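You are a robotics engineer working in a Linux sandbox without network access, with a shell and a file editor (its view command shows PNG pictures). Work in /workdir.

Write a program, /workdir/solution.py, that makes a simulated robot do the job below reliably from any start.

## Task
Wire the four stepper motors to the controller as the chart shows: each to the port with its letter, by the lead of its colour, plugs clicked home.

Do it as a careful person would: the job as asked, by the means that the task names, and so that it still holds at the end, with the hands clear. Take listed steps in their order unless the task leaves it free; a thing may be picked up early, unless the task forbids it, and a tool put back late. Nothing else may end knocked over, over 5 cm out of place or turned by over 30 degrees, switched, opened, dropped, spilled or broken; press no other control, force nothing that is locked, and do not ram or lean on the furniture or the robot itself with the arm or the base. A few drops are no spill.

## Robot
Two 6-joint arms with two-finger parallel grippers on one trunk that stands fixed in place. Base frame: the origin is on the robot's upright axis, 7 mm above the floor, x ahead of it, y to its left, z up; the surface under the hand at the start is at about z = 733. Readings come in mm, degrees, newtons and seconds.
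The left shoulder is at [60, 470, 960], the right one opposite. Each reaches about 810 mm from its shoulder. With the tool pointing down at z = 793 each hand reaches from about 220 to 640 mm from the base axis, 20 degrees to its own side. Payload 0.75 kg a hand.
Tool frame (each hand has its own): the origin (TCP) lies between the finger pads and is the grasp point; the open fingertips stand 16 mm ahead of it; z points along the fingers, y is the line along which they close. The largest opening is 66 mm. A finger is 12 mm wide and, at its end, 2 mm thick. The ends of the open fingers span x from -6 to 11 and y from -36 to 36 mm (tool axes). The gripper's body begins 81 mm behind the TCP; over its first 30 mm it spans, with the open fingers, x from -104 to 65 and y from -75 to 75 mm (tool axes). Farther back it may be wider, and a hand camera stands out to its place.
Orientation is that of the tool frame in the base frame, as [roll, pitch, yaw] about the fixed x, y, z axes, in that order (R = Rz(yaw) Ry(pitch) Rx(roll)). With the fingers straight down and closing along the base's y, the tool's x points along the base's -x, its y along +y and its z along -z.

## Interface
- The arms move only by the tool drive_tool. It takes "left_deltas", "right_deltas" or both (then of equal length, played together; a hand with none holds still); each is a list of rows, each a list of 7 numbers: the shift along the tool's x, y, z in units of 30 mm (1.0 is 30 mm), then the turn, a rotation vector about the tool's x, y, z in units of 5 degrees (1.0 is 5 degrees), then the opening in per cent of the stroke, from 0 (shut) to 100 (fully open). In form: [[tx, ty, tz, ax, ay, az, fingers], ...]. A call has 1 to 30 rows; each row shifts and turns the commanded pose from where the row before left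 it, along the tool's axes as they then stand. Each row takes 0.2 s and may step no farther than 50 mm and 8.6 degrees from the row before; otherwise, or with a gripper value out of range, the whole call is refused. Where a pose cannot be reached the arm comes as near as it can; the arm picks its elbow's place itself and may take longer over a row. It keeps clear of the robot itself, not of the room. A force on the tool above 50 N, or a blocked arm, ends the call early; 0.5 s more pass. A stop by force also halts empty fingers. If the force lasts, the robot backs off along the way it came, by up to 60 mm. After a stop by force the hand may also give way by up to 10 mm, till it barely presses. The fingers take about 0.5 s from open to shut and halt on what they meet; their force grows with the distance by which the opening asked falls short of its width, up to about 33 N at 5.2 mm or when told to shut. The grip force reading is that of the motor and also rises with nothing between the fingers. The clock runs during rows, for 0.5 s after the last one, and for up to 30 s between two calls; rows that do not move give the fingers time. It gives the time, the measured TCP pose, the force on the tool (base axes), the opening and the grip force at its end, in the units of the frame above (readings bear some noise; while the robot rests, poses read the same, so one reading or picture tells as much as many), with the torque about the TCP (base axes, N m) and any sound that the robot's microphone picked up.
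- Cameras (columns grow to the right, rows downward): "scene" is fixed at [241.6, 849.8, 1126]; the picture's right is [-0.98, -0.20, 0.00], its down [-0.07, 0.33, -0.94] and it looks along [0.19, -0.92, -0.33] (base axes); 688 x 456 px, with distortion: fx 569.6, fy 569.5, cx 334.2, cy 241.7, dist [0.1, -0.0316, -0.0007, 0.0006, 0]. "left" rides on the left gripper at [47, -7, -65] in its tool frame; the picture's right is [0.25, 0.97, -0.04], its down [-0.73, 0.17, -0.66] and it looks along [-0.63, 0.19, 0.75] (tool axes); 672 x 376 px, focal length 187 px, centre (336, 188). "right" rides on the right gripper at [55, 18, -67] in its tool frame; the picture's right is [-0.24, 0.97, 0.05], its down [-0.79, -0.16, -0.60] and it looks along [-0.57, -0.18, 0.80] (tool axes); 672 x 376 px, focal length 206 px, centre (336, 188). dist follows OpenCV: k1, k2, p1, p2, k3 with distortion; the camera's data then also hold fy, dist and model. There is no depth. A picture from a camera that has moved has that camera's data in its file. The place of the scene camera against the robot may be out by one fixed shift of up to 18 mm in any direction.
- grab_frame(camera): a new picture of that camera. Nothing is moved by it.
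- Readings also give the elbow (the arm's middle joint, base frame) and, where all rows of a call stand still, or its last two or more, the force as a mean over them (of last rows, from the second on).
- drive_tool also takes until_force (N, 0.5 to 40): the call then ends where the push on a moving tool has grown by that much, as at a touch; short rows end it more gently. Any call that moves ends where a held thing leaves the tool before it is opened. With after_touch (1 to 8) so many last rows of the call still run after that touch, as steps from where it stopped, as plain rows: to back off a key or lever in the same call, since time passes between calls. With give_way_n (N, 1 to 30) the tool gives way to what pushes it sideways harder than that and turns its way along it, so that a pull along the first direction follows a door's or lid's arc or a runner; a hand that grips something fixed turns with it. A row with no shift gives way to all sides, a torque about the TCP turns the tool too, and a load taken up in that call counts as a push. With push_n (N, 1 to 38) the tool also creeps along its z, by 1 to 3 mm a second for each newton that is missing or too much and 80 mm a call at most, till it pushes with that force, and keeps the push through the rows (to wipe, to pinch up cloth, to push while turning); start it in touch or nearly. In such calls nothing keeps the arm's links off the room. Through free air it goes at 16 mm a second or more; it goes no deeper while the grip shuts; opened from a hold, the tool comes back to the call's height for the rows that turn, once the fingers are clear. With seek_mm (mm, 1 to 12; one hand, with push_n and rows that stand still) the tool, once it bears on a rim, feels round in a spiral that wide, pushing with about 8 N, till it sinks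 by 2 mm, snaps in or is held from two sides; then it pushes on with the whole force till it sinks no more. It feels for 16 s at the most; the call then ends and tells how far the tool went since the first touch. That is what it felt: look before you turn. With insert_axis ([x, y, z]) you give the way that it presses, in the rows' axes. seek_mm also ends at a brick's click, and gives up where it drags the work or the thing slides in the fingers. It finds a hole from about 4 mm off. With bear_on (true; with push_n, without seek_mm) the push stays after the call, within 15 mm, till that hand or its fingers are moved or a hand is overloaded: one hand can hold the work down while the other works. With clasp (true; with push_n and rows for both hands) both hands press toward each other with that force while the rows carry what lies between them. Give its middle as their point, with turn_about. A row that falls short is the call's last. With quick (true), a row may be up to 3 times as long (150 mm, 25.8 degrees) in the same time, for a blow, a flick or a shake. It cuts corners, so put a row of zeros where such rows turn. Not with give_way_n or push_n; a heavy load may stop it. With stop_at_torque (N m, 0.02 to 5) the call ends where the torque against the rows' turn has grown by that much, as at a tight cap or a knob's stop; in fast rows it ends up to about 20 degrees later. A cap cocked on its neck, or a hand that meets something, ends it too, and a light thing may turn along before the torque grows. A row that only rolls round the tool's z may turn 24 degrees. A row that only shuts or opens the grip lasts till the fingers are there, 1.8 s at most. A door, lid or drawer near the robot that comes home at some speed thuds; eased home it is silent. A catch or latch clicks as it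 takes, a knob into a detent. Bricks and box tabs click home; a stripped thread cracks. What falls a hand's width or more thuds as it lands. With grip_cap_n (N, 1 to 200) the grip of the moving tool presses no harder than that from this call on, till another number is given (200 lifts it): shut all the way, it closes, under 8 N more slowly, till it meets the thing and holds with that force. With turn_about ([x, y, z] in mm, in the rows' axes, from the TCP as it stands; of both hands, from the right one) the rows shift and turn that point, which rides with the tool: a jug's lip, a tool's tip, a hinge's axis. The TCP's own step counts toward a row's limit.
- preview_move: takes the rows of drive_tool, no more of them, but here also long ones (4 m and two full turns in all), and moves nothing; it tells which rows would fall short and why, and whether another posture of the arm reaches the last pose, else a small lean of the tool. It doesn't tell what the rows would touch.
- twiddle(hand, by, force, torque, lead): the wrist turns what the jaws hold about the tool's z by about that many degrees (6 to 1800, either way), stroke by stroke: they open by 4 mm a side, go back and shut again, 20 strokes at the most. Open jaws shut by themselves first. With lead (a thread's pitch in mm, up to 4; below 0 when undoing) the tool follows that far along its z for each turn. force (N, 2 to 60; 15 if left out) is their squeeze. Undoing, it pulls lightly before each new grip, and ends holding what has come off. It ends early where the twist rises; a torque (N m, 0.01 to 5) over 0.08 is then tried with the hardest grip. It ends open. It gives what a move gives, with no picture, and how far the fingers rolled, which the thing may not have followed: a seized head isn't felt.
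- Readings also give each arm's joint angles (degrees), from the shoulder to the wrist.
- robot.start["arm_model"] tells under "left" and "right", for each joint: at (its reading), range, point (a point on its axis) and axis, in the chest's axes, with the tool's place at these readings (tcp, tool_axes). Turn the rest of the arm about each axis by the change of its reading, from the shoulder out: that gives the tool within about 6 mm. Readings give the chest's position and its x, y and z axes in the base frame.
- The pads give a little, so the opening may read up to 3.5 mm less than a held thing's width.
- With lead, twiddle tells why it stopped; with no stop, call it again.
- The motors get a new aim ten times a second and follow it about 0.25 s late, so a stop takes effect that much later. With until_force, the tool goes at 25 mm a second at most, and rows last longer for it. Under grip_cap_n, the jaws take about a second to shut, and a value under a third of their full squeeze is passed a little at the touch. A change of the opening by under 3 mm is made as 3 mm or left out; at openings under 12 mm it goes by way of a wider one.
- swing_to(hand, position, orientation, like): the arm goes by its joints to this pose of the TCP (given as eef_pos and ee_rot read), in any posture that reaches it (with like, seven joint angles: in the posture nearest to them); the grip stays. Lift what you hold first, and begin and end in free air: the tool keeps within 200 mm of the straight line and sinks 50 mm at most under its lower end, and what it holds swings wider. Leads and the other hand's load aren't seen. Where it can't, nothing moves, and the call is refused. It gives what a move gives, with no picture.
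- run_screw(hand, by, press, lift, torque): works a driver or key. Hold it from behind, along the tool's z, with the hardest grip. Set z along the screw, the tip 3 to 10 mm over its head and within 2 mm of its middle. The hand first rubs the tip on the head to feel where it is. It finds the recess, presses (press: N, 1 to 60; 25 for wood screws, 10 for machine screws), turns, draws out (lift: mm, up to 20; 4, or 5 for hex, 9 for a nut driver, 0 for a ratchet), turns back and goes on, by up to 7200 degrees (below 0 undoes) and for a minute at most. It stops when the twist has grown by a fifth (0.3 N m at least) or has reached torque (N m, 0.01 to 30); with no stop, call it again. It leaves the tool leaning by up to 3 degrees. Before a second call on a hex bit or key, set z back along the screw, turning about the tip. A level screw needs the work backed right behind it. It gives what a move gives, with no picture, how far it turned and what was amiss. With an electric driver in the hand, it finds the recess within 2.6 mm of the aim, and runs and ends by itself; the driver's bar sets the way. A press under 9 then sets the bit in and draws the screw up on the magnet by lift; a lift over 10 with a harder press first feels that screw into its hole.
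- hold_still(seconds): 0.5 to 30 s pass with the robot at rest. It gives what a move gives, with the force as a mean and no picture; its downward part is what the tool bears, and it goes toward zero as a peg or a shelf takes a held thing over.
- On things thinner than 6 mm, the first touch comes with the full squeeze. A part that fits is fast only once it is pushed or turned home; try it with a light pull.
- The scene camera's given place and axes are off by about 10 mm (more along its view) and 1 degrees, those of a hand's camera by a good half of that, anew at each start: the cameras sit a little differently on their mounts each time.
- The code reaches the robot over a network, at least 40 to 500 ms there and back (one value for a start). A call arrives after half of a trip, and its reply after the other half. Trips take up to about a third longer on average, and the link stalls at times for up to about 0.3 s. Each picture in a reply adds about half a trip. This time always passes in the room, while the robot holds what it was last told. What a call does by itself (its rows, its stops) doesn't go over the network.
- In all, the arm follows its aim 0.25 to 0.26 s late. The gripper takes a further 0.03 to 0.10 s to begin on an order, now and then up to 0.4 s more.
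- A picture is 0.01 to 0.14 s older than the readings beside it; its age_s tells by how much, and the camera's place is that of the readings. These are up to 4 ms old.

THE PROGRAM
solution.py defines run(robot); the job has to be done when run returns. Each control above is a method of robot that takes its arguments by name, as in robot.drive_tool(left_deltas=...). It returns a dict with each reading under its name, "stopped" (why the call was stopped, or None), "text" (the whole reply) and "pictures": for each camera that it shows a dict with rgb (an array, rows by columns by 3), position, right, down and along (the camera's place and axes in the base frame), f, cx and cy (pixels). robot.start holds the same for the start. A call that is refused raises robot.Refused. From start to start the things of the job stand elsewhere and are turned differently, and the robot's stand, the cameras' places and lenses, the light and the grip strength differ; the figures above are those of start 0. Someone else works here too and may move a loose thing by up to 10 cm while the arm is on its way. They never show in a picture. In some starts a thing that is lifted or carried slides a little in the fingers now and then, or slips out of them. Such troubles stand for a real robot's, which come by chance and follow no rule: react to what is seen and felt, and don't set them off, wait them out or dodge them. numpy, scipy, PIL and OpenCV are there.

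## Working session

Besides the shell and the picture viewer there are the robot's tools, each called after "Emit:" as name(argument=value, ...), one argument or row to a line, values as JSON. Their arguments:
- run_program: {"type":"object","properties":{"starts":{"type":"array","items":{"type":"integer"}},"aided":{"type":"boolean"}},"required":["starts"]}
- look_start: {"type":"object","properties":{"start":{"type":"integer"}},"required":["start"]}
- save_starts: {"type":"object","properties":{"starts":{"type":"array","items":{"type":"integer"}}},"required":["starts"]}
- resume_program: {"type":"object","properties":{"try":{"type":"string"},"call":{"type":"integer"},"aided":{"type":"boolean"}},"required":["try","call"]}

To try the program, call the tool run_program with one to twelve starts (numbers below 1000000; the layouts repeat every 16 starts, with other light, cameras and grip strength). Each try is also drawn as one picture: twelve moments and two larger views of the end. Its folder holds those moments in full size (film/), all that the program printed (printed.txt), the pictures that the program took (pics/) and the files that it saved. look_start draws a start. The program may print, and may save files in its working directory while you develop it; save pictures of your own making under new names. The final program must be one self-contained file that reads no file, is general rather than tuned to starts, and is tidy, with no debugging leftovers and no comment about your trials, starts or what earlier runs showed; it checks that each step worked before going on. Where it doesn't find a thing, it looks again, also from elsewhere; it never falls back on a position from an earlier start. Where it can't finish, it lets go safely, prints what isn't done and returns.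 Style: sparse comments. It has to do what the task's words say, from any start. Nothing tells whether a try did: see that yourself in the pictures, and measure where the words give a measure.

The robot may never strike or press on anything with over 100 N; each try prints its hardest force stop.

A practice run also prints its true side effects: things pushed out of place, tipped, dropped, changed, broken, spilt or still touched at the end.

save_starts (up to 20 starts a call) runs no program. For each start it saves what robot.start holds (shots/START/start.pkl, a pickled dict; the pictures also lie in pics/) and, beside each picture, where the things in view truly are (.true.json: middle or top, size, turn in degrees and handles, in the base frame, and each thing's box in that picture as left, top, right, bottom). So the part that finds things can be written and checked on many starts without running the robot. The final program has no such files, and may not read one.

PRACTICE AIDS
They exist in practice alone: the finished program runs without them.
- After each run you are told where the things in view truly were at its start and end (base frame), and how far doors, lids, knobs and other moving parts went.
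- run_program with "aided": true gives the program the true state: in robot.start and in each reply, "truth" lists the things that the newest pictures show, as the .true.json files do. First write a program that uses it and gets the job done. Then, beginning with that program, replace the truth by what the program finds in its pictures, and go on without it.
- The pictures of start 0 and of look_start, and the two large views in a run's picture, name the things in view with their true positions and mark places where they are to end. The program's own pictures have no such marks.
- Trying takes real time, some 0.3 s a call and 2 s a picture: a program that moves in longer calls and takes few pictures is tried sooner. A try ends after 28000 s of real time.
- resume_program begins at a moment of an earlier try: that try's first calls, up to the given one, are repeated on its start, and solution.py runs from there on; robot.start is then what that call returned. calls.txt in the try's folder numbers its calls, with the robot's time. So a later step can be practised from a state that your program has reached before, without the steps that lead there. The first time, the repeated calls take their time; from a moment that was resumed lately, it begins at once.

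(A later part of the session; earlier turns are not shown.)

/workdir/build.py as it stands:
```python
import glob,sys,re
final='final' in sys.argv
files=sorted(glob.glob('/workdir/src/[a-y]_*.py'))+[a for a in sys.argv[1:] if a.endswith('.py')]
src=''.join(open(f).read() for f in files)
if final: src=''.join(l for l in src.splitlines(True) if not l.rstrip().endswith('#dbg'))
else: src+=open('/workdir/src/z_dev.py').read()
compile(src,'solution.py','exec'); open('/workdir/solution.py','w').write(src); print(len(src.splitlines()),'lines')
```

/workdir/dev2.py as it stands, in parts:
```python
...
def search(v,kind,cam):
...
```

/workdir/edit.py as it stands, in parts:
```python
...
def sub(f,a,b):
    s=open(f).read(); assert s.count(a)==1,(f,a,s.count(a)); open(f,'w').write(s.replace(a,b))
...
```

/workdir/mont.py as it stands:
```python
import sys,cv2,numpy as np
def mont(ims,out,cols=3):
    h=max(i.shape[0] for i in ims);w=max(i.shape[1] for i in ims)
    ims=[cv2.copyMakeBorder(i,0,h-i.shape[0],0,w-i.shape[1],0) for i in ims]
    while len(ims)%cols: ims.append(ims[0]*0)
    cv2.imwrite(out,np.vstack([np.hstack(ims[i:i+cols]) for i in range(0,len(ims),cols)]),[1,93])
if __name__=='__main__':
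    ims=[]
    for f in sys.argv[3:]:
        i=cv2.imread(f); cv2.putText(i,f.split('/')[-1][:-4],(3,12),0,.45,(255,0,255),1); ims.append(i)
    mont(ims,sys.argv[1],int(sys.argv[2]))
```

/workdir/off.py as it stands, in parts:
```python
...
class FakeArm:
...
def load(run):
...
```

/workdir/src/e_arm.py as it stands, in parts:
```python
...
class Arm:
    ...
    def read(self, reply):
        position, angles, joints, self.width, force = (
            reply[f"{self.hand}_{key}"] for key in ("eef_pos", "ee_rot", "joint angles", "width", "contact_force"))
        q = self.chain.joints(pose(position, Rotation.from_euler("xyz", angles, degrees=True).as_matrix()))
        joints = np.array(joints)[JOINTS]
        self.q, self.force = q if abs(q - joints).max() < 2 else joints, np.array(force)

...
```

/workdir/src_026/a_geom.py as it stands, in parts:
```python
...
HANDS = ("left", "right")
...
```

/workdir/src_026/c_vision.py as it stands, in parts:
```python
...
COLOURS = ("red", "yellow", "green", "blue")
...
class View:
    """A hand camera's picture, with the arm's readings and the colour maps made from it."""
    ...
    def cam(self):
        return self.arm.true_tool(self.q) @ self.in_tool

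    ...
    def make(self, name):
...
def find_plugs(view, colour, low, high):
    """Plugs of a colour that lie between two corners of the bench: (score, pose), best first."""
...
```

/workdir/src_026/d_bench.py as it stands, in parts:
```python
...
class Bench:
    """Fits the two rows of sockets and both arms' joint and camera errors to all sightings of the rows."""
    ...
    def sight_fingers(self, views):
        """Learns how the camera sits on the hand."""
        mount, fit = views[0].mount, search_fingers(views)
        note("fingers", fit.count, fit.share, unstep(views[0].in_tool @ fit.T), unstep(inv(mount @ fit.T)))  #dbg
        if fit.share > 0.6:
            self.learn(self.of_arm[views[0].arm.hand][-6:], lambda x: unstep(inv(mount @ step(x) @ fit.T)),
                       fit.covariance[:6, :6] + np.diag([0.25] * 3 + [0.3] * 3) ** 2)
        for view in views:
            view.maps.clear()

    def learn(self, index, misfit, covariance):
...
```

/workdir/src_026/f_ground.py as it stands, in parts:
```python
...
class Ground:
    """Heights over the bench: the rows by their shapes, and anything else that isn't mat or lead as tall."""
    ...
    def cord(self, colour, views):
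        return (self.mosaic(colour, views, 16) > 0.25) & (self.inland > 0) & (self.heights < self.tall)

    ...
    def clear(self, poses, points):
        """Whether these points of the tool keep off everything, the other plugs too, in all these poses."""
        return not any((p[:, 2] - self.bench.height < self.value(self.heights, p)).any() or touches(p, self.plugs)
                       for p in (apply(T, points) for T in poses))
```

```bash
cd /workdir && cat src/a_geom.py | head -40; sed -n 1,260p src/c_vision.py
```

```text
"""Wires four stepper motors to their controller as the wall chart shows."""
import contextlib
import itertools
import time

import cv2
import numpy as np
from scipy.spatial.transform import Rotation

HANDS = ("left", "right")
SIDE = {"left": 1, "right": -1}
EX, EY, EZ = np.eye(3)


# ---------------------------------------------------------------- geometry

def turn(vector):
    """Rotation matrix of a rotation vector in degrees."""
    return cv2.Rodrigues(np.radians(np.asarray(vector, float)))[0]


def turn_of(R):
    return Rotation.from_matrix(R).as_rotvec(degrees=True)


def pose(p=(0, 0, 0), R=None):
    T = np.eye(4)
    T[:3, 3] = p
    if R is not None:
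        T[:3, :3] = R
    return T


def inv(T):
    return pose(-T[:3, :3].T @ T[:3, 3], T[:3, :3].T)


def apply(T, points):
    return np.asarray(points, float) @ T[:3, :3].T + T[:3, 3]


# ---------------------------------------------------------------- pictures

COLOURS = ("red", "yellow", "green", "blue")
TIP_Z, TIP_X = 16.0, (-1.6, 8.3)


def ramp(x, low, high):
    return np.clip((x - low) / (high - low), 0, 1)


def sample(image, uv, mode=cv2.INTER_LINEAR):
    uv = np.asarray(uv, np.float32)
    return cv2.remap(image, uv[..., 0], uv[..., 1], mode)


def fill_hull(image, uv, value):
    hull = cv2.convexHull(np.round(np.clip(uv, -3000, 3000) * 8).astype(np.int32))
    cv2.fillConvexPoly(image, hull, value, shift=3)


def finger_sections(width, side):
    """Corners of a finger's cross-sections in the tool frame, from the tip back."""
    sections = [(TIP_Z, TIP_X, (0, 1.7)), (-32, (-19, 19), (4.5, 23)), (-50, (-27, 28), (6, 36)),
                (-81, (-27, 28), (8, 40))]
    return [np.array([(x, side * (width / 2 + y), z) for x in xs for y in ys]) for z, xs, ys in sections]


class View:
    """A hand camera's picture, with the arm's readings and the colour maps made from it."""

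    def __init__(self, picture, arm):
        self.rgb = np.asarray(picture["rgb"], np.float32)
        self.f, self.centre = picture["f"], np.array([picture["cx"], picture["cy"]]) - 0.5
        axes = np.array([picture["right"], picture["down"], picture["along"]]).T
        self.arm, self.q, self.width = arm, arm.q, arm.width
        self.mount = inv(arm.chain.tool(self.q)) @ pose(picture["position"], Rotation.from_matrix(axes).as_matrix())
        self.maps = {}

    @property
    def cam(self):
        return self.arm.true_tool(self.q) @ self.in_tool

    @property
    def in_tool(self):
        return self.mount @ step(self.arm.error[-6:])

    def pixels(self, points):
        uv = points[..., :2] / np.maximum(points[..., 2:], 2) * self.f + self.centre
        return np.clip(uv, -5000, 5000)

    def on_plane(self, uv, z):
        """Where the rays of these pixels meet a level plane; far away if they don't."""
        cam = self.cam
        rays = np.concatenate([(uv - self.centre) / self.f, np.ones_like(uv[..., :1])], -1) @ cam[:3, :3].T
        return cam[:3, 3] + rays * (z - cam[2, 3]) / np.minimum(rays[..., 2:], -1e-3)

    def at(self, name, points):
        """A map's values at a grid of points in the room."""
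        return sample(self[name], self.pixels(apply(inv(self.cam), points)))

    def __getitem__(self, name):
        if name not in self.maps:
            self.maps[name] = np.asarray(self.make(name), np.float32)
        return self.maps[name]

    def make(self, name):
        r, g, b = cv2.split(self.rgb)
        if name == "grey":
            return (r + g + b) / 3
        if name == "pale":
            return np.minimum(np.minimum(r, g), b)
        if name == "clear":
            mask = np.ones(r.shape, np.uint8)
            for side in (1, -1):
                uv = [self.pixels(apply(inv(self.in_tool), s)) for s in finger_sections(self.width, side)]
                for near, far in zip(uv, uv[1:]):
                    fill_hull(mask, np.r_[near, far], 0)
            return cv2.erode(mask, np.ones((5, 5), np.uint8))
        if name == "tint":
            logs = np.log(cv2.GaussianBlur(self.rgb, (0, 0), 0.7) + 6)
            return logs[..., [0, 2]] - logs[..., [1]]
        if name == "mat tint":
            uv = np.stack(np.meshgrid(np.arange(0.0, r.shape[1], 4), np.arange(0.0, r.shape[0], 4)), -1)
            tint = self["tint"][::4, ::4]
            mat = self.arm.bench.on_mat(self.on_plane(uv, self.arm.bench.height)) & (self["clear"][::4, ::4] > 0)
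            mat &= (tint[..., 0] < -0.1) & (self["grey"][::4, ::4] > 20)
            if mat.sum() > 300:
                self.arm.mat_tint = np.median(tint[mat], 0)
            return self.arm.mat_tint
        u, v = cv2.split(self["tint"])
        mu, mv = self["mat tint"]
        if name.endswith(" edge"):
            return {"red": r - g, "yellow": (r + g) / 2 - b, "blue": b - np.maximum(g, r),
                    "green": g - np.maximum(r * np.exp(-mu), b * np.exp(-mv))}[name[:-5]]
        lit = ramp(np.maximum(np.maximum(r, g), b), 15, 30)
        if name == "red":
            return lit * ramp(u, 0.4, 0.7) * ramp(v, -0.9, -0.6) * ramp(v, 0.6, 0.4)
        if name == "yellow":
            return lit * ramp(v - mv / 2, -0.3, -0.6) * ramp(u, -0.2, -0.03) * ramp(u, 0.65, 0.45)
        if name == "blue":
            return lit * ramp(v - mv / 2, 0.2, 0.45) * ramp(u, 0.0, -0.2)
        if name == "green":
            return lit * ramp(np.minimum(0.75 * (mu - u), 1.3 * (mv - v)), 0.1, 0.26)
        if name == "white":
            return ramp(np.hypot(u + 0.02, v - mv / 4), 0.28, 0.16) * self["pale"]
        if name == "flat":
            mat = lit * ramp(np.hypot(0.8 * (u - mu + 0.02), v - mv), 0.17, 0.11)
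            shade = np.percentile(np.r_[self["grey"][mat * self["clear"] > 0.9], 100], 70)
            return np.max([mat * ramp(self["grey"], 1.5 * shade, 1.25 * shade), *(self[c] for c in COLOURS)], 0)
        raise KeyError(name)


# ---------------------------------------------------------------- fitting outlines

def panel(x, half, low, high, sense=1):
    """Edges (start, end, way to the bright side) of an upright rectangle."""
    points = np.array([(x, half, high), (x, -half, high), (x, -half, low), (x, half, low)], float)
    return [(a, b, sense * (points.mean(0) - (a + b) / 2)) for a, b in zip(points, np.roll(points, -1, 0))]


def silhouette(box, eye, radius=0.0):
    """Edges of a bright, rounded box's outline, keyed by the two faces (axis, end) that meet there."""
    box = np.add(box, [[radius], [-radius]])
    seen = np.array([eye < box[0], eye > box[1]])
    edges = {}
    for (i, j), a, b in itertools.product(((0, 1), (0, 2), (1, 2)), (0, 1), (0, 1)):
        if seen[a, i] != seen[b, j]:
            ends = box.copy()
            ends[:, i], ends[:, j] = box[a, i], box[b, j]
            inward, across = box.mean(0) - ends.mean(0), np.cross(ends[1] - ends[0], ends[0] - eye)
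            edges[i, a, j, b] = (*(ends - radius * np.sign(across @ inward) * across / norm(across)), inward)
    return edges


class Shape:
    """A rigid thing, made of like units at fixed anchors; a unit's size may vary."""
    anchors = np.zeros((1, 3))
    solids = ()
    behind_fingers = True
    spacing = 4

    def edges(self, eye):
        """Pairs of a map's name and the unit's edges that show in it."""
        raise NotImplementedError

    def boxes(self, size):
        return [anchor + size * np.array(box) for anchor in self.anchors for box in self.solids]

    def probes(self, view, T, size):
        """Visible points along the edges: anchor, offset from it, pixel, normal and map name."""
        eye = inv(T)[:3, 3]
        rows = [(anchor, edge, name) for anchor in self.anchors
                for name, edges in self.edges((eye - anchor) / size) for edge in edges]
        anchor, edge, name = (np.array(column) for column in zip(*rows))
        ends = view.pixels(apply(T, anchor[:, None] + size * edge[:, :2]))
        length = np.maximum(norm(ends[:, 0] - ends[:, 1]), 3)
        count = np.clip((length - 3) / self.spacing, 1, 14).astype(int)
        t = np.concatenate([0.5 + ((np.arange(n) + 0.5) / n - 0.5) * (1 - 3 / px) for n, px in zip(count, length)])
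        anchor, edge, name = (np.repeat(column, count, 0) for column in (anchor, edge, name))
        along = edge[:, 1] - edge[:, 0]
        offset = edge[:, 0] + t[:, None] * along
        points = anchor + size * offset
        uv = view.pixels(apply(T, points))
        normal = (view.pixels(apply(T, points + 0.01 * along)) - uv)[:, ::-1] * [1, -1]
        bright = view.pixels(apply(T, points + 0.01 * edge[:, 2])) - uv
        normal *= (np.sign((bright * normal).sum(1)) / (norm(normal) + 1e-12))[:, None]
        seen = (apply(T, points)[:, 2] > 15) & (uv > 5).all(1) & (uv < 2 * view.centre - 5).all(1)
        seen &= ~hidden(eye, points, self.boxes(size))
        if self.behind_fingers:
            seen &= sample(view["clear"], uv[None])[0] > 0.9
        return anchor[seen], offset[seen], uv[seen], normal[seen], name[seen]


class Fingers(Shape):
    behind_fingers = False

    def __init__(self, width):
        self.half = width / 2

    def edges(self, eye):
        edges = []
        for s in (1, -1):
            back, front = (TIP_X[0], s * (self.half - 0.1), TIP_Z), (TIP_X[1], s * (self.half - 0.1), TIP_Z)
            outer = (TIP_X[1], s * (self.half + 1.6), TIP_Z)
            edges += [(back, front, EZ), (back, (-20, s * (self.half + 5), -35), -EX),
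                      (front, outer, EZ), (outer, (14.4, s * (self.half + 15.5), -15), EX)]
        return [("grey", edges)]


class Row(Shape):
    """Four sockets; the origin lies between them on their face, x into them, z up."""

    def __init__(self):
        self.taken = set()

    def boxes(self, size):
        plugs = [self.port(k, size) + size * np.array(box) for k in self.taken for box in PlugShape.solids]
        return super().boxes(size) + [box + [[-1], [1]] for box in plugs]


class Controller(Row):
    name, pitch, tag_x, tag_z = "controller", 45.0, 0.0, 24.0
    solids = (((1, -93, -30), (90, 93, 39)),)

    def port(self, k, size):
        return EY * (1.5 - k) * self.pitch * size

    def edges(self, eye):
        one = panel(0, 7.3, -4.25, 4.25, -1) + panel(0, 12.25, -9.55, 9.55) + panel(0.05, 12.2, 14.2, 33.75)
        edges = [(a + self.port(k, 1), b + self.port(k, 1), c) for k in range(4) for a, b, c in one]
        return [("grey", edges + [((1.3, 80, -30.1), (1.3, -80, -30.1), -EZ)])]


class Motors(Row):
    name, pitch, tag_x, tag_z = "motors", 65.0, 12.9, 20.5
    anchors = np.outer(1.5 - np.arange(4), EY) * pitch
    socket = ((0, -13.15, -9.65), (12.95, 13.15, 9.65))
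    solids = (socket, ((14, -17.4, -12), (55, 17.4, 37.8)), ((17, -21, -12), (55, 21, 37.8)),
              ((24, -10, 38), (44, 10, 64)), ((12, -39, -29), (56, 39, -13)))

    def port(self, k, size):
        return self.anchors[k]

    def edges(self, eye):
        edges = [e for key, e in silhouette(self.socket, eye).items() if key != (0, 1, 2, 1)]
        edges += panel(0, 7.2, -4.05, 4.05, -1) + panel(self.tag_x, 12.4, 10.7, 30)[1::2]
        edges.append(((12.95, 17.4, 38.3), (12.95, -17.4, 38.3), EX))
        for screw in itertools.product((18.75, 49.75), (15.5, -15.5), (38.3,)):
            for out, along in ((EX, EY), (EY, EX), (-EX, EY), (-EY, EX)):
                edges.append((screw + 2.05 * out - along / 2, screw + 2.05 * out + along / 2, out))
        return [("pale", edges)]


class PlugShape(Shape):
    """Origin where the white nose leaves the body, x along the nose."""
    body = ((-26, -8.7, -6.6), (0, 8.7, 6.6))
    nose = ((0, -6.5, -3.6), (9, 6.5, 3.6))
    collar = ((-34, -4, -4), (-26, 4, 4))
    solids = (body, nose, collar)
    spacing = 2.5

    def __init__(self, colour, seated):
        self.colour, self.seated = colour, seated

    def edges(self, eye):
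        nose = [edge for key, edge in silhouette(self.nose, eye, 0.4).items() if key[:2] != (0, 0) and not self.seated]
        return [(self.colour + " edge", silhouette(self.body, eye, 1.45).values()), ("pale", nose)]

    def boxes(self, size):
        return [box + [[cut], [-cut]] for box, cut in zip(super().boxes(size), (0.8, 0.4, 0))]


def find_edges(view, uv, normal, names, reach):
    """The nearest strong rise along each normal: its pixel, and a weight that is 0 where there is none."""
    s = np.arange(-reach - 1, reach + 1.01, 0.5)
    profile = np.zeros((len(uv), len(s)))
    for name in set(names):
        k = names == name
        line, across = uv[k, None] + s[:, None] * normal[k, None], normal[k, None, ::-1] * [1, -1]
```

```bash
cd /workdir && grep -n "\.rgb\|\.maps" src/*.py | cut -c1-150; cat > t50.py <<'E'
from off import *
import resource
def rss(t): print(t, resource.getrusage(resource.RUSAGE_SELF).ru_maxrss//1024,'MB', round(time.process_time(),1),'s')
rss('import')
run='runs/027_start55'
L=pickle.load(open(run+'/log.pkl','rb')); ne=int(re.search(r'#(\d+) edges',open(run+'/notes.txt').read())[1])
b=Bench(); A={h:FakeArm(h,L['model'][h],b) for h in HANDS}; V=[]
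fs=[f for f in glob.glob(run+'/pics/*.png') if int(f.split('/')[-1].split('_')[0])>0 and 'scene' not in f.split('/')[-1]]
fs.sort(key=lambda f:int(f.split('/')[-1].split('_')[0]))
for l,f in zip(L['views'],fs[max(len(fs)-len(L['views']),0):]):
    if l['n']>ne: break
    a=A[l['hand']];a.q=l['q'];a.width=l['width'];a.mat_tint=l['tint']
    V.append(View(dict(l['pic'],rgb=cv2.imread(f)[...,::-1]),a))
b.x=L['views'][-1]['x'].copy()
V=[v for v in V if v.cam[2,2]<-.3]
rss('views %d'%len(V))
g=Ground(b,V); rss('ground')
for c in COLOURS:
    print(c,g.cord(c,V[-7:]).sum(),sum(len(find_plugs(v,c,v.cam[:3,3]-300,v.cam[:3,3]+300)) for v in V[-7:]))
rss('plugs'); print(g.heights.sum())
E
python3 t50.py
```

```text
src/c_vision.py:33:        self.rgb = np.asarray(picture["rgb"], np.float32)
src/c_vision.py:38:        self.maps = {}
src/c_vision.py:63:        if name not in self.maps:
src/c_vision.py:64:            self.maps[name] = np.asarray(self.make(name), np.float32)
src/c_vision.py:65:        return self.maps[name]
src/c_vision.py:68:        r, g, b = cv2.split(self.rgb)
src/c_vision.py:81:            logs = np.log(cv2.GaussianBlur(self.rgb, (0, 0), 0.7) + 6)
src/d_bench.py:92:            view.maps.clear()
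import 82 MB 0.6 s
views 26 165 MB 1.0 s
ground 426 MB 2.5 s
red 597 7
yellow 615 7
green 442 4
blue 400 5
plugs 447 MB 5.5 s
8.0998115e+06
```

```bash
cd /workdir && python3 - <<'E'
from edit import *
c='src/c_vision.py'
sub(c,'''        self.rgb = np.asarray(picture["rgb"], np.float32)
''','''        self.rgb = picture["rgb"]
''')
sub(c,'''        self.maps = {}
''','')
sub(c,'''    def __getitem__(self, name):
        if name not in self.maps:
            self.maps[name] = np.asarray(self.make(name), np.float32)
        return self.maps[name]
''','''    @functools.lru_cache(maxsize=48)
    def __getitem__(self, name):
        return np.asarray(self.make(name), np.float32)
''')
sub(c,'''        r, g, b = cv2.split(self.rgb)
''','''        rgb = np.asarray(self.rgb, np.float32)
        r, g, b = cv2.split(rgb)
''')
sub(c,"cv2.GaussianBlur(self.rgb,","cv2.GaussianBlur(rgb,")
sub('src/d_bench.py','''        for view in views:
            view.maps.clear()
''','''        View.__getitem__.cache_clear()
''')
sub('src/a_geom.py','import itertools\n','import functools\nimport itertools\n')
E
python3 t50.py; sed -n 258,505p src/c_vision.py
```

```text
import 83 MB 0.6 s
views 26 109 MB 0.8 s
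ground 200 MB 2.4 s
red 597 7
yellow 615 7
green 442 4
blue 400 5
plugs 209 MB 5.3 s
8.0998115e+06
        k = names == name
        line, across = uv[k, None] + s[:, None] * normal[k, None], normal[k, None, ::-1] * [1, -1]
        profile[k] = sum(sample(view[name], line + d * across, cv2.INTER_CUBIC) for d in (-1, 0, 1)) / 3
    slope, s = profile[:, 2:] - profile[:, :-2], s[2:-2]
    mid = slope[:, 1:-1]
    score = np.where((mid >= slope[:, 2:]) & (mid > slope[:, :-2]), mid, 0) * np.exp(-0.5 * (s / reach) ** 2)
    i, k = np.arange(len(uv)), score.argmax(1)
    a, b, c = slope[i, k], slope[i, k + 1], slope[i, k + 2]
    offset = s[k] + 0.25 * np.clip((a - c) / np.minimum(a - 2 * b + c, -1e-6), -1, 1)
    return uv + offset[:, None] * normal, np.minimum(b / 15, 1) * (score[i, k] > 3)


class Fit:
    """A shape's pose in the camera's frame and its size, refined on the edges in one or more pictures.

    spread gives how far the first guess may be out: mm (3), degrees (3) in the shape's axes, and size.
    """

    def __init__(self, pairs, T, size, spread, reaches=(4, 3, 2, 1.5)):
        x, prior = np.zeros(8), 1 / np.r_[spread, 0.2] ** 2
        self.T, self.size, self.count, self.share = T, size, 0, 0.0
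        for reach in reaches:
            found = []
            for view, shape in pairs:
                anchor, offset, uv, normal, names = shape.probes(view, T @ step(x), size + x[6])
                if len(uv) > 8:
                    found.append((view, anchor, offset, normal, *find_edges(view, uv, normal, names, reach)))
            if not found:
                return
            strength = np.concatenate([f[-1] for f in found])

            def misfit(x):
                return x[7] + np.concatenate([((v.pixels(apply(T @ step(x), a + (size + x[6]) * o)) - uv) * n).sum(1)
                                              for v, a, o, n, uv, _ in found])

            for _ in range(3):
                r, J = jacobian(misfit, x)
                weight = 4 * strength / (1 + (r / (0.3 * reach)) ** 2)
                information = J.T @ (J * weight[:, None])
                x = x - np.linalg.solve(information + np.diag(prior), J.T @ (weight * r) + prior * x)
        self.T, self.size = T @ step(x), size + x[6]
        self.count = int(((np.abs(misfit(x)) < 0.8) & (strength > 0)).sum())
        self.share = self.count / len(r)
        self.covariance = np.linalg.inv(information + np.diag([1e-4] * 6 + [1, prior[7]]))[:7, :7]
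        self.found, self.bias = found, x[7]  #dbg


def best_lying(image, outlines, normal):
    """The number of the outline, given as pixels, that lies best on an image's edges."""
    image = np.sqrt(cv2.GaussianBlur(image, (0, 0), 1.2))
    slopes = np.dstack([cv2.Sobel(image, -1, 1, 0), cv2.Sobel(image, -1, 0, 1)])
    return np.clip((sample(slopes, outlines) * normal).sum(2), -6, 6).sum(1).argmax()


def slide(view, shape, T, size, reach):
    """Turns and stretches the line of sight to a shape until its outline lies best on the picture's edges."""
    anchor, offset, uv, normal, names = shape.probes(view, T, size)
    if len(uv) < 20:
        return T
    points, span = apply(T, anchor + size * offset), np.arange(-reach, reach + 0.1, 0.5)
    sight = (points / norm(points)[:, None]).mean(0)
    across = np.linalg.svd(sight[None])[2][1:]
    turns = Rotation.from_rotvec(list(itertools.product(span, span)) @ across, degrees=True).as_matrix()
    shifts = np.outer(np.linspace(-2, 2, 7) * reach, sight)
    outlines = [view.pixels(np.float32(points + shift) @ np.float32(turns).transpose(0, 2, 1)) for shift in shifts]
    i, j = divmod(best_lying(view[names[0]], np.concatenate(outlines), normal), len(turns))
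    return pose(R=turns[j]) @ shifted(T, shifts[i])


def search_fingers(views):
    """Fits the tool's pose in the camera's frame to the fingers' outlines, which are alike in all these views."""
    view, shape = views[0], Fingers(views[0].width)
    T, span = inv(view.mount), np.arange(-22.5, 23, 1.5)
    _, points, _, normal, _ = shape.probes(view, T, 1)
    shifts = np.array(list(itertools.product(span, span, 1.3 * span)))
    image = np.mean([view["grey"] for view in views], 0)
    T = shifted(T, shifts[best_lying(image, view.pixels(apply(T, points) + shifts[:, None]), normal)])
    return Fit([(view, shape) for view in views], T, 1.0, [3] * 3 + [0.7] * 3 + [1e-5])


def match(image, template):
    a, b = template.shape[0] // 2, template.shape[1] // 2
    grain = np.random.default_rng(0).normal(0, 0.5, image.shape).astype(np.float32)
    return np.pad(cv2.matchTemplate(np.sqrt(image) + grain, template.astype(np.float32), cv2.TM_CCOEFF_NORMED),
                  ((a, a), (b, b)))


def upright_grid(x, ys, zs):
    return np.stack(np.broadcast_arrays(x, ys[None], zs[:, None]), -1)


def search_row(view, shape, size):
    """Finds four evenly spaced sockets with tags over them, anywhere ahead of the robot."""
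    mm = 1.5
    Y, Z = np.meshgrid(np.arange(-9, 10) * mm, np.arange(-7, 8) * mm)

    def block(w, h):
        return ramp(abs(Y), w + mm / 2, w - mm / 2) * ramp(abs(Z), h + mm / 2, h - mm / 2)

    rows, face = [], upright_grid(0, np.arange(480, -450, -mm), np.arange(880, 680, -mm))
    ports = np.array([shape.port(k, size) for k in range(4)])
    for x, yaw in itertools.product(range(440, 700, 30), (-12, 0, 12)):
        grid = apply(level(EX * x, yaw), face)
        socket = match(view.at("pale", grid), block(12, 9) - block(7, 4))
        tag = match(view.at("pale", grid + [shape.tag_x, 0, shape.tag_z]), block(12, 9.5) - 0.4 * block(6, 7))
        score = 0.6 * socket + 0.4 * cv2.dilate(tag, np.ones((3, 5)))
        peaks = np.argwhere((score == cv2.dilate(score, np.ones((11, 11)))) & (score > 0.35))
        peaks = sorted(sorted(peaks, key=lambda p: -score[tuple(p)])[:9], key=lambda p: p[1])
        for four in itertools.combinations(peaks, 4):
            r, c = np.array(four).T
            gaps = np.diff(four, axis=0) * mm
            rise, run = gaps.mean(0) / norm(ports[0] - ports[1])
            bend = norm(gaps[0] - 2 * gaps[1] + gaps[2]) + abs(gaps[0, 0] - gaps[2, 0])
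            if abs(run - 1) < 0.15 and abs(rise) < 0.3 and bend < 8:
                rows.append((score[r, c].mean() - 0.01 * bend, grid[r, c]))
    fits = []
    for _, points in sorted(rows, key=lambda row: -row[0])[:5]:
        uv, T, x = view.pixels(apply(inv(view.cam), points)), inv(view.cam) @ pose(points.mean(0)), np.zeros(6)
        for _ in range(6):
            r, J = jacobian(lambda x: np.r_[(view.pixels(apply(T @ step(x), ports)) - uv).ravel(), x[3:] / 8], x)
            x = x - np.linalg.lstsq(J, r, rcond=None)[0]
        fits.append(Fit([(view, shape)], T @ step(x), size, [30] * 3 + [6] * 3 + [0.04], (5, 4, 3, 2, 1.5)))
    return max(fits, key=lambda fit: fit.share, default=None)


# ---------------------------------------------------------------- reading

STROKES = {"X": [[(-1, -1), (1, 1)], [(-1, 1), (1, -1)]],
           "Y": [[(-1, -1), (0, 0.1), (1, -1)], [(0, 0.1), (0, 1)]],
           "Z": [[(-0.85, -1), (0.85, -1), (-0.9, 1), (0.9, 1)]],
           "E": [[(0.85, -1), (-0.75, -1), (-0.75, 1), (0.9, 1)], [(-0.75, 0), (0.75, 0)]]}


def letter_scores(view, centre, height):
    """How well each letter of about this height fits on the upright face at a pose."""
    span = np.arange(22, -23, -1) * height / 20
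    patch = view.at("grey", apply(centre, upright_grid(0, span, span)))
    scores = []
    for strokes in STROKES.values():
        best = -1
        for tall, wide in itertools.product((7.5, 8.5, 9.5), (0.7, 0.85)):
            sheet = np.full((96, 96), 255, np.uint8)
            cv2.polylines(sheet, [np.int32(np.round(48 + 4 * tall * np.multiply(s, (wide, 1)))) for s in strokes],
                          False, 0, 12)
            template = cv2.GaussianBlur(cv2.resize(sheet, (24, 24), interpolation=cv2.INTER_AREA), (0, 0), 1.0)
            best = max(best, cv2.matchTemplate(patch, np.float32(template), cv2.TM_CCOEFF_NORMED)[5:-5, 5:-5].max())
        scores.append(best)
    return scores


def read_letters(scores):
    """The order of the four letters that fits four places best, or None if that isn't clear."""
    scores = np.array(scores)
    ranked = sorted(((scores[range(4), order].sum(), order) for order in itertools.permutations(range(4))))
    (second, _), (best, order) = ranked[-2:]
    note("letters", [list(STROKES)[k] for k in order], best, best - second)  #dbg
    return [list(STROKES)[k] for k in order] if best > 2.4 and best - second > 0.15 else None


def chart_scores(view, wall):
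    """For the controller's and the motor's end of each lead's bar, how well each letter fits beside it."""
    mm = 2.0
    ys, zs = np.arange(220, -220, -mm), np.arange(400, 90, -mm)
    grid, scores = apply(wall, upright_grid(0, ys, zs)), np.zeros((2, 4, 4))
    for k, colour in enumerate(COLOURS):
        mask = cv2.morphologyEx(np.uint8(view.at(colour, grid) > 0.4), cv2.MORPH_OPEN, np.ones((5, 5), np.uint8))
        r, c = np.nonzero(mask)
        if len(c) and (length := np.ptp(c) * mm) > 120:
            for side, tip, out in zip(scores, (c.min(), c.max()), (1, -1)):
                place = (0, ys[tip] + out * 0.145 * length, zs[r[abs(c - tip) < 8]].mean())
                side[k] = letter_scores(view, wall @ pose(place), 0.145 * length)
    return scores


# ---------------------------------------------------------------- finding plugs

def level_grid(xs, ys, z):
    return np.stack(np.broadcast_arrays(xs[None], ys[:, None], z), -1)


def plug_stencils(eye, yaw, size, mm, n):
    """Weights for the colour map and the white map of a lying plug, as cast from eye on its mid plane."""
    T = level((0, 0, 0), yaw) @ pose(EX * 13 * size)
    masks = []
    for box in PlugShape.solids:
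        points = apply(T, corners(*box) * size)
        masks.append(np.zeros((n, n), np.uint8))
        fill_hull(masks[-1], (eye + (points - eye) * eye[2] / (eye[2] - points[:, 2:]))[:, :2] / mm + n // 2, 1)
    body, nose, collar = (m > 0 for m in masks)
    if apply(inv(T), eye)[0] > 0:
        body &= ~nose
    nose, collar = nose & ~body, collar & ~body
    ring = (cv2.dilate(masks[0], np.ones((7, 7), np.uint8)) > 0) & ~body

    def mean(mask):
        return np.float32(mask) / max(mask.sum(), 4)

    return np.float32(mean(body) - 0.8 * mean(ring)), np.float32(mean(nose) - mean(collar))


def find_plugs(view, colour, low, high):
    """Plugs of a colour that lie between two corners of the bench: (score, pose), best first."""
    bench, mm, n, slack = view.arm.bench, 1.5, 57, 8
    z, pad = bench.height + 7 * bench.size, n // 2 + slack
    xs, ys = (np.arange(a - pad * mm, b + pad * mm, mm) for a, b in zip(low[:2], high[:2]))
    grid = level_grid(xs, ys, z)
    tinted, white = view.at(colour, grid), view.at("white", grid)
    thickness = cv2.GaussianBlur(cv2.distanceTransform(np.uint8(tinted > 0.5), cv2.DIST_L2, 5), (0, 0), 1.5) * mm
    peaks = np.argwhere((thickness == cv2.dilate(thickness, np.ones((21, 21)))) & (thickness > 4.5))
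    peaks = [p for p in peaks if (p >= pad).all() and (p < np.array(tinted.shape) - pad).all()]
    plugs = []
    for r, c in sorted(peaks, key=lambda p: -thickness[tuple(p)])[:6]:
        window = np.s_[r - pad:r + pad + 1, c - pad:c + pad + 1]
        grey = view.at("grey", grid[window])
        shade = np.percentile(grey[tinted[window] > 0.5], 75) * (0.72 if colour == "yellow" else 1)
        bright = np.float32(ramp(white[window], 1.1 * shade, 1.8 * shade) - 0.5 * ramp(grey, 0.8 * shade, 0.5 * shade))
        eye, options = view.cam[:3, 3] - grid[r, c], []
        for yaw in range(-180, 180, 8):
            body, nose = plug_stencils(eye, yaw, bench.size, mm, n)
            score = (cv2.matchTemplate(tinted[window], body, cv2.TM_CCORR)
                     + 0.4 * cv2.matchTemplate(bright, nose, cv2.TM_CCORR))
            _, top, _, (dc, dr) = cv2.minMaxLoc(score)
            options.append((top, yaw, r + dr - slack, c + dc - slack))
        top, yaw, r, c = max(options)
        if top > 0.6:
            plugs.append((top, level(grid[r, c], yaw) @ pose(EX * 13 * bench.size)))
    return sorted(plugs, key=lambda plug: -plug[0])


def fit_plug(view, colour, guesses, spread, seated=False):
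    """A plug's pose in the room, refined from the best of these guesses; None if it isn't there."""
    size, shape, fits = view.arm.bench.size, PlugShape(colour, seated), []
    for guess in guesses:
        fit = Fit([(view, shape)], inv(view.cam) @ guess, size, [*spread, 1e-4], (6, 4, 3, 2, 1.5))
        core = apply(view.cam @ fit.T, level_grid(np.arange(-22.0, -3), np.arange(-5.0, 6), 0) * size)
        area = max(view.at("clear", core).sum(), core[..., 0].size / 2)
        filled = sum(view.at(c, core).sum() / area * (1 if c == colour else -1) for c in COLOURS)
        note("  plug", fit.count, fit.share, filled, unstep(inv(guess) @ view.cam @ fit.T))  #dbg
        if filled > 0.5 and (seated or fit.share > 0.55) or filled > -0.1 and fit.share > 0.85 and fit.count > 20:
            fits.append(fit)
    best = max(fits, key=lambda fit: fit.share + 0.15 * (fit is fits[0]), default=None)
    LOG["views"][-1].setdefault("plugs", []).append((colour, guesses[0], spread, view.cam @ (best or fit).T, view.arm.bench.x.copy()))  #dbg
    return best and view.cam @ best.T
```

```bash
cd /workdir && python3 build.py final && cp -r src src_028 && awk 'length>120' solution.py; grep -n "note(\|LOG\|trace(\|keep(\|truth\|open(\|pickle" solution.py; python3 -c "
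import ast,sys
src=open('solution.py').read(); t=ast.parse(src)
import re
names=[n.name for n in ast.walk(t) if isinstance(n,(ast.FunctionDef,ast.ClassDef))]+[x.id for n in t.body if isinstance(n,ast.Assign) for tg in n.targets for x in ast.walk(tg) if isinstance(x,ast.Name)]
print('unused:',[n for n in names if len(re.findall(r'\b'+n+r'\b',src))<2])
import solution"; grep -n "#" solution.py | grep -v "# ----"
```

```text
1806 lines
unused: ['__str__']
1636:            # A tip that is lower than it looked is also farther ahead, and meets the face early.
1725:        # Plugging one end in shoves the other along. If that lies at an edge as well, this one only makes way.
```

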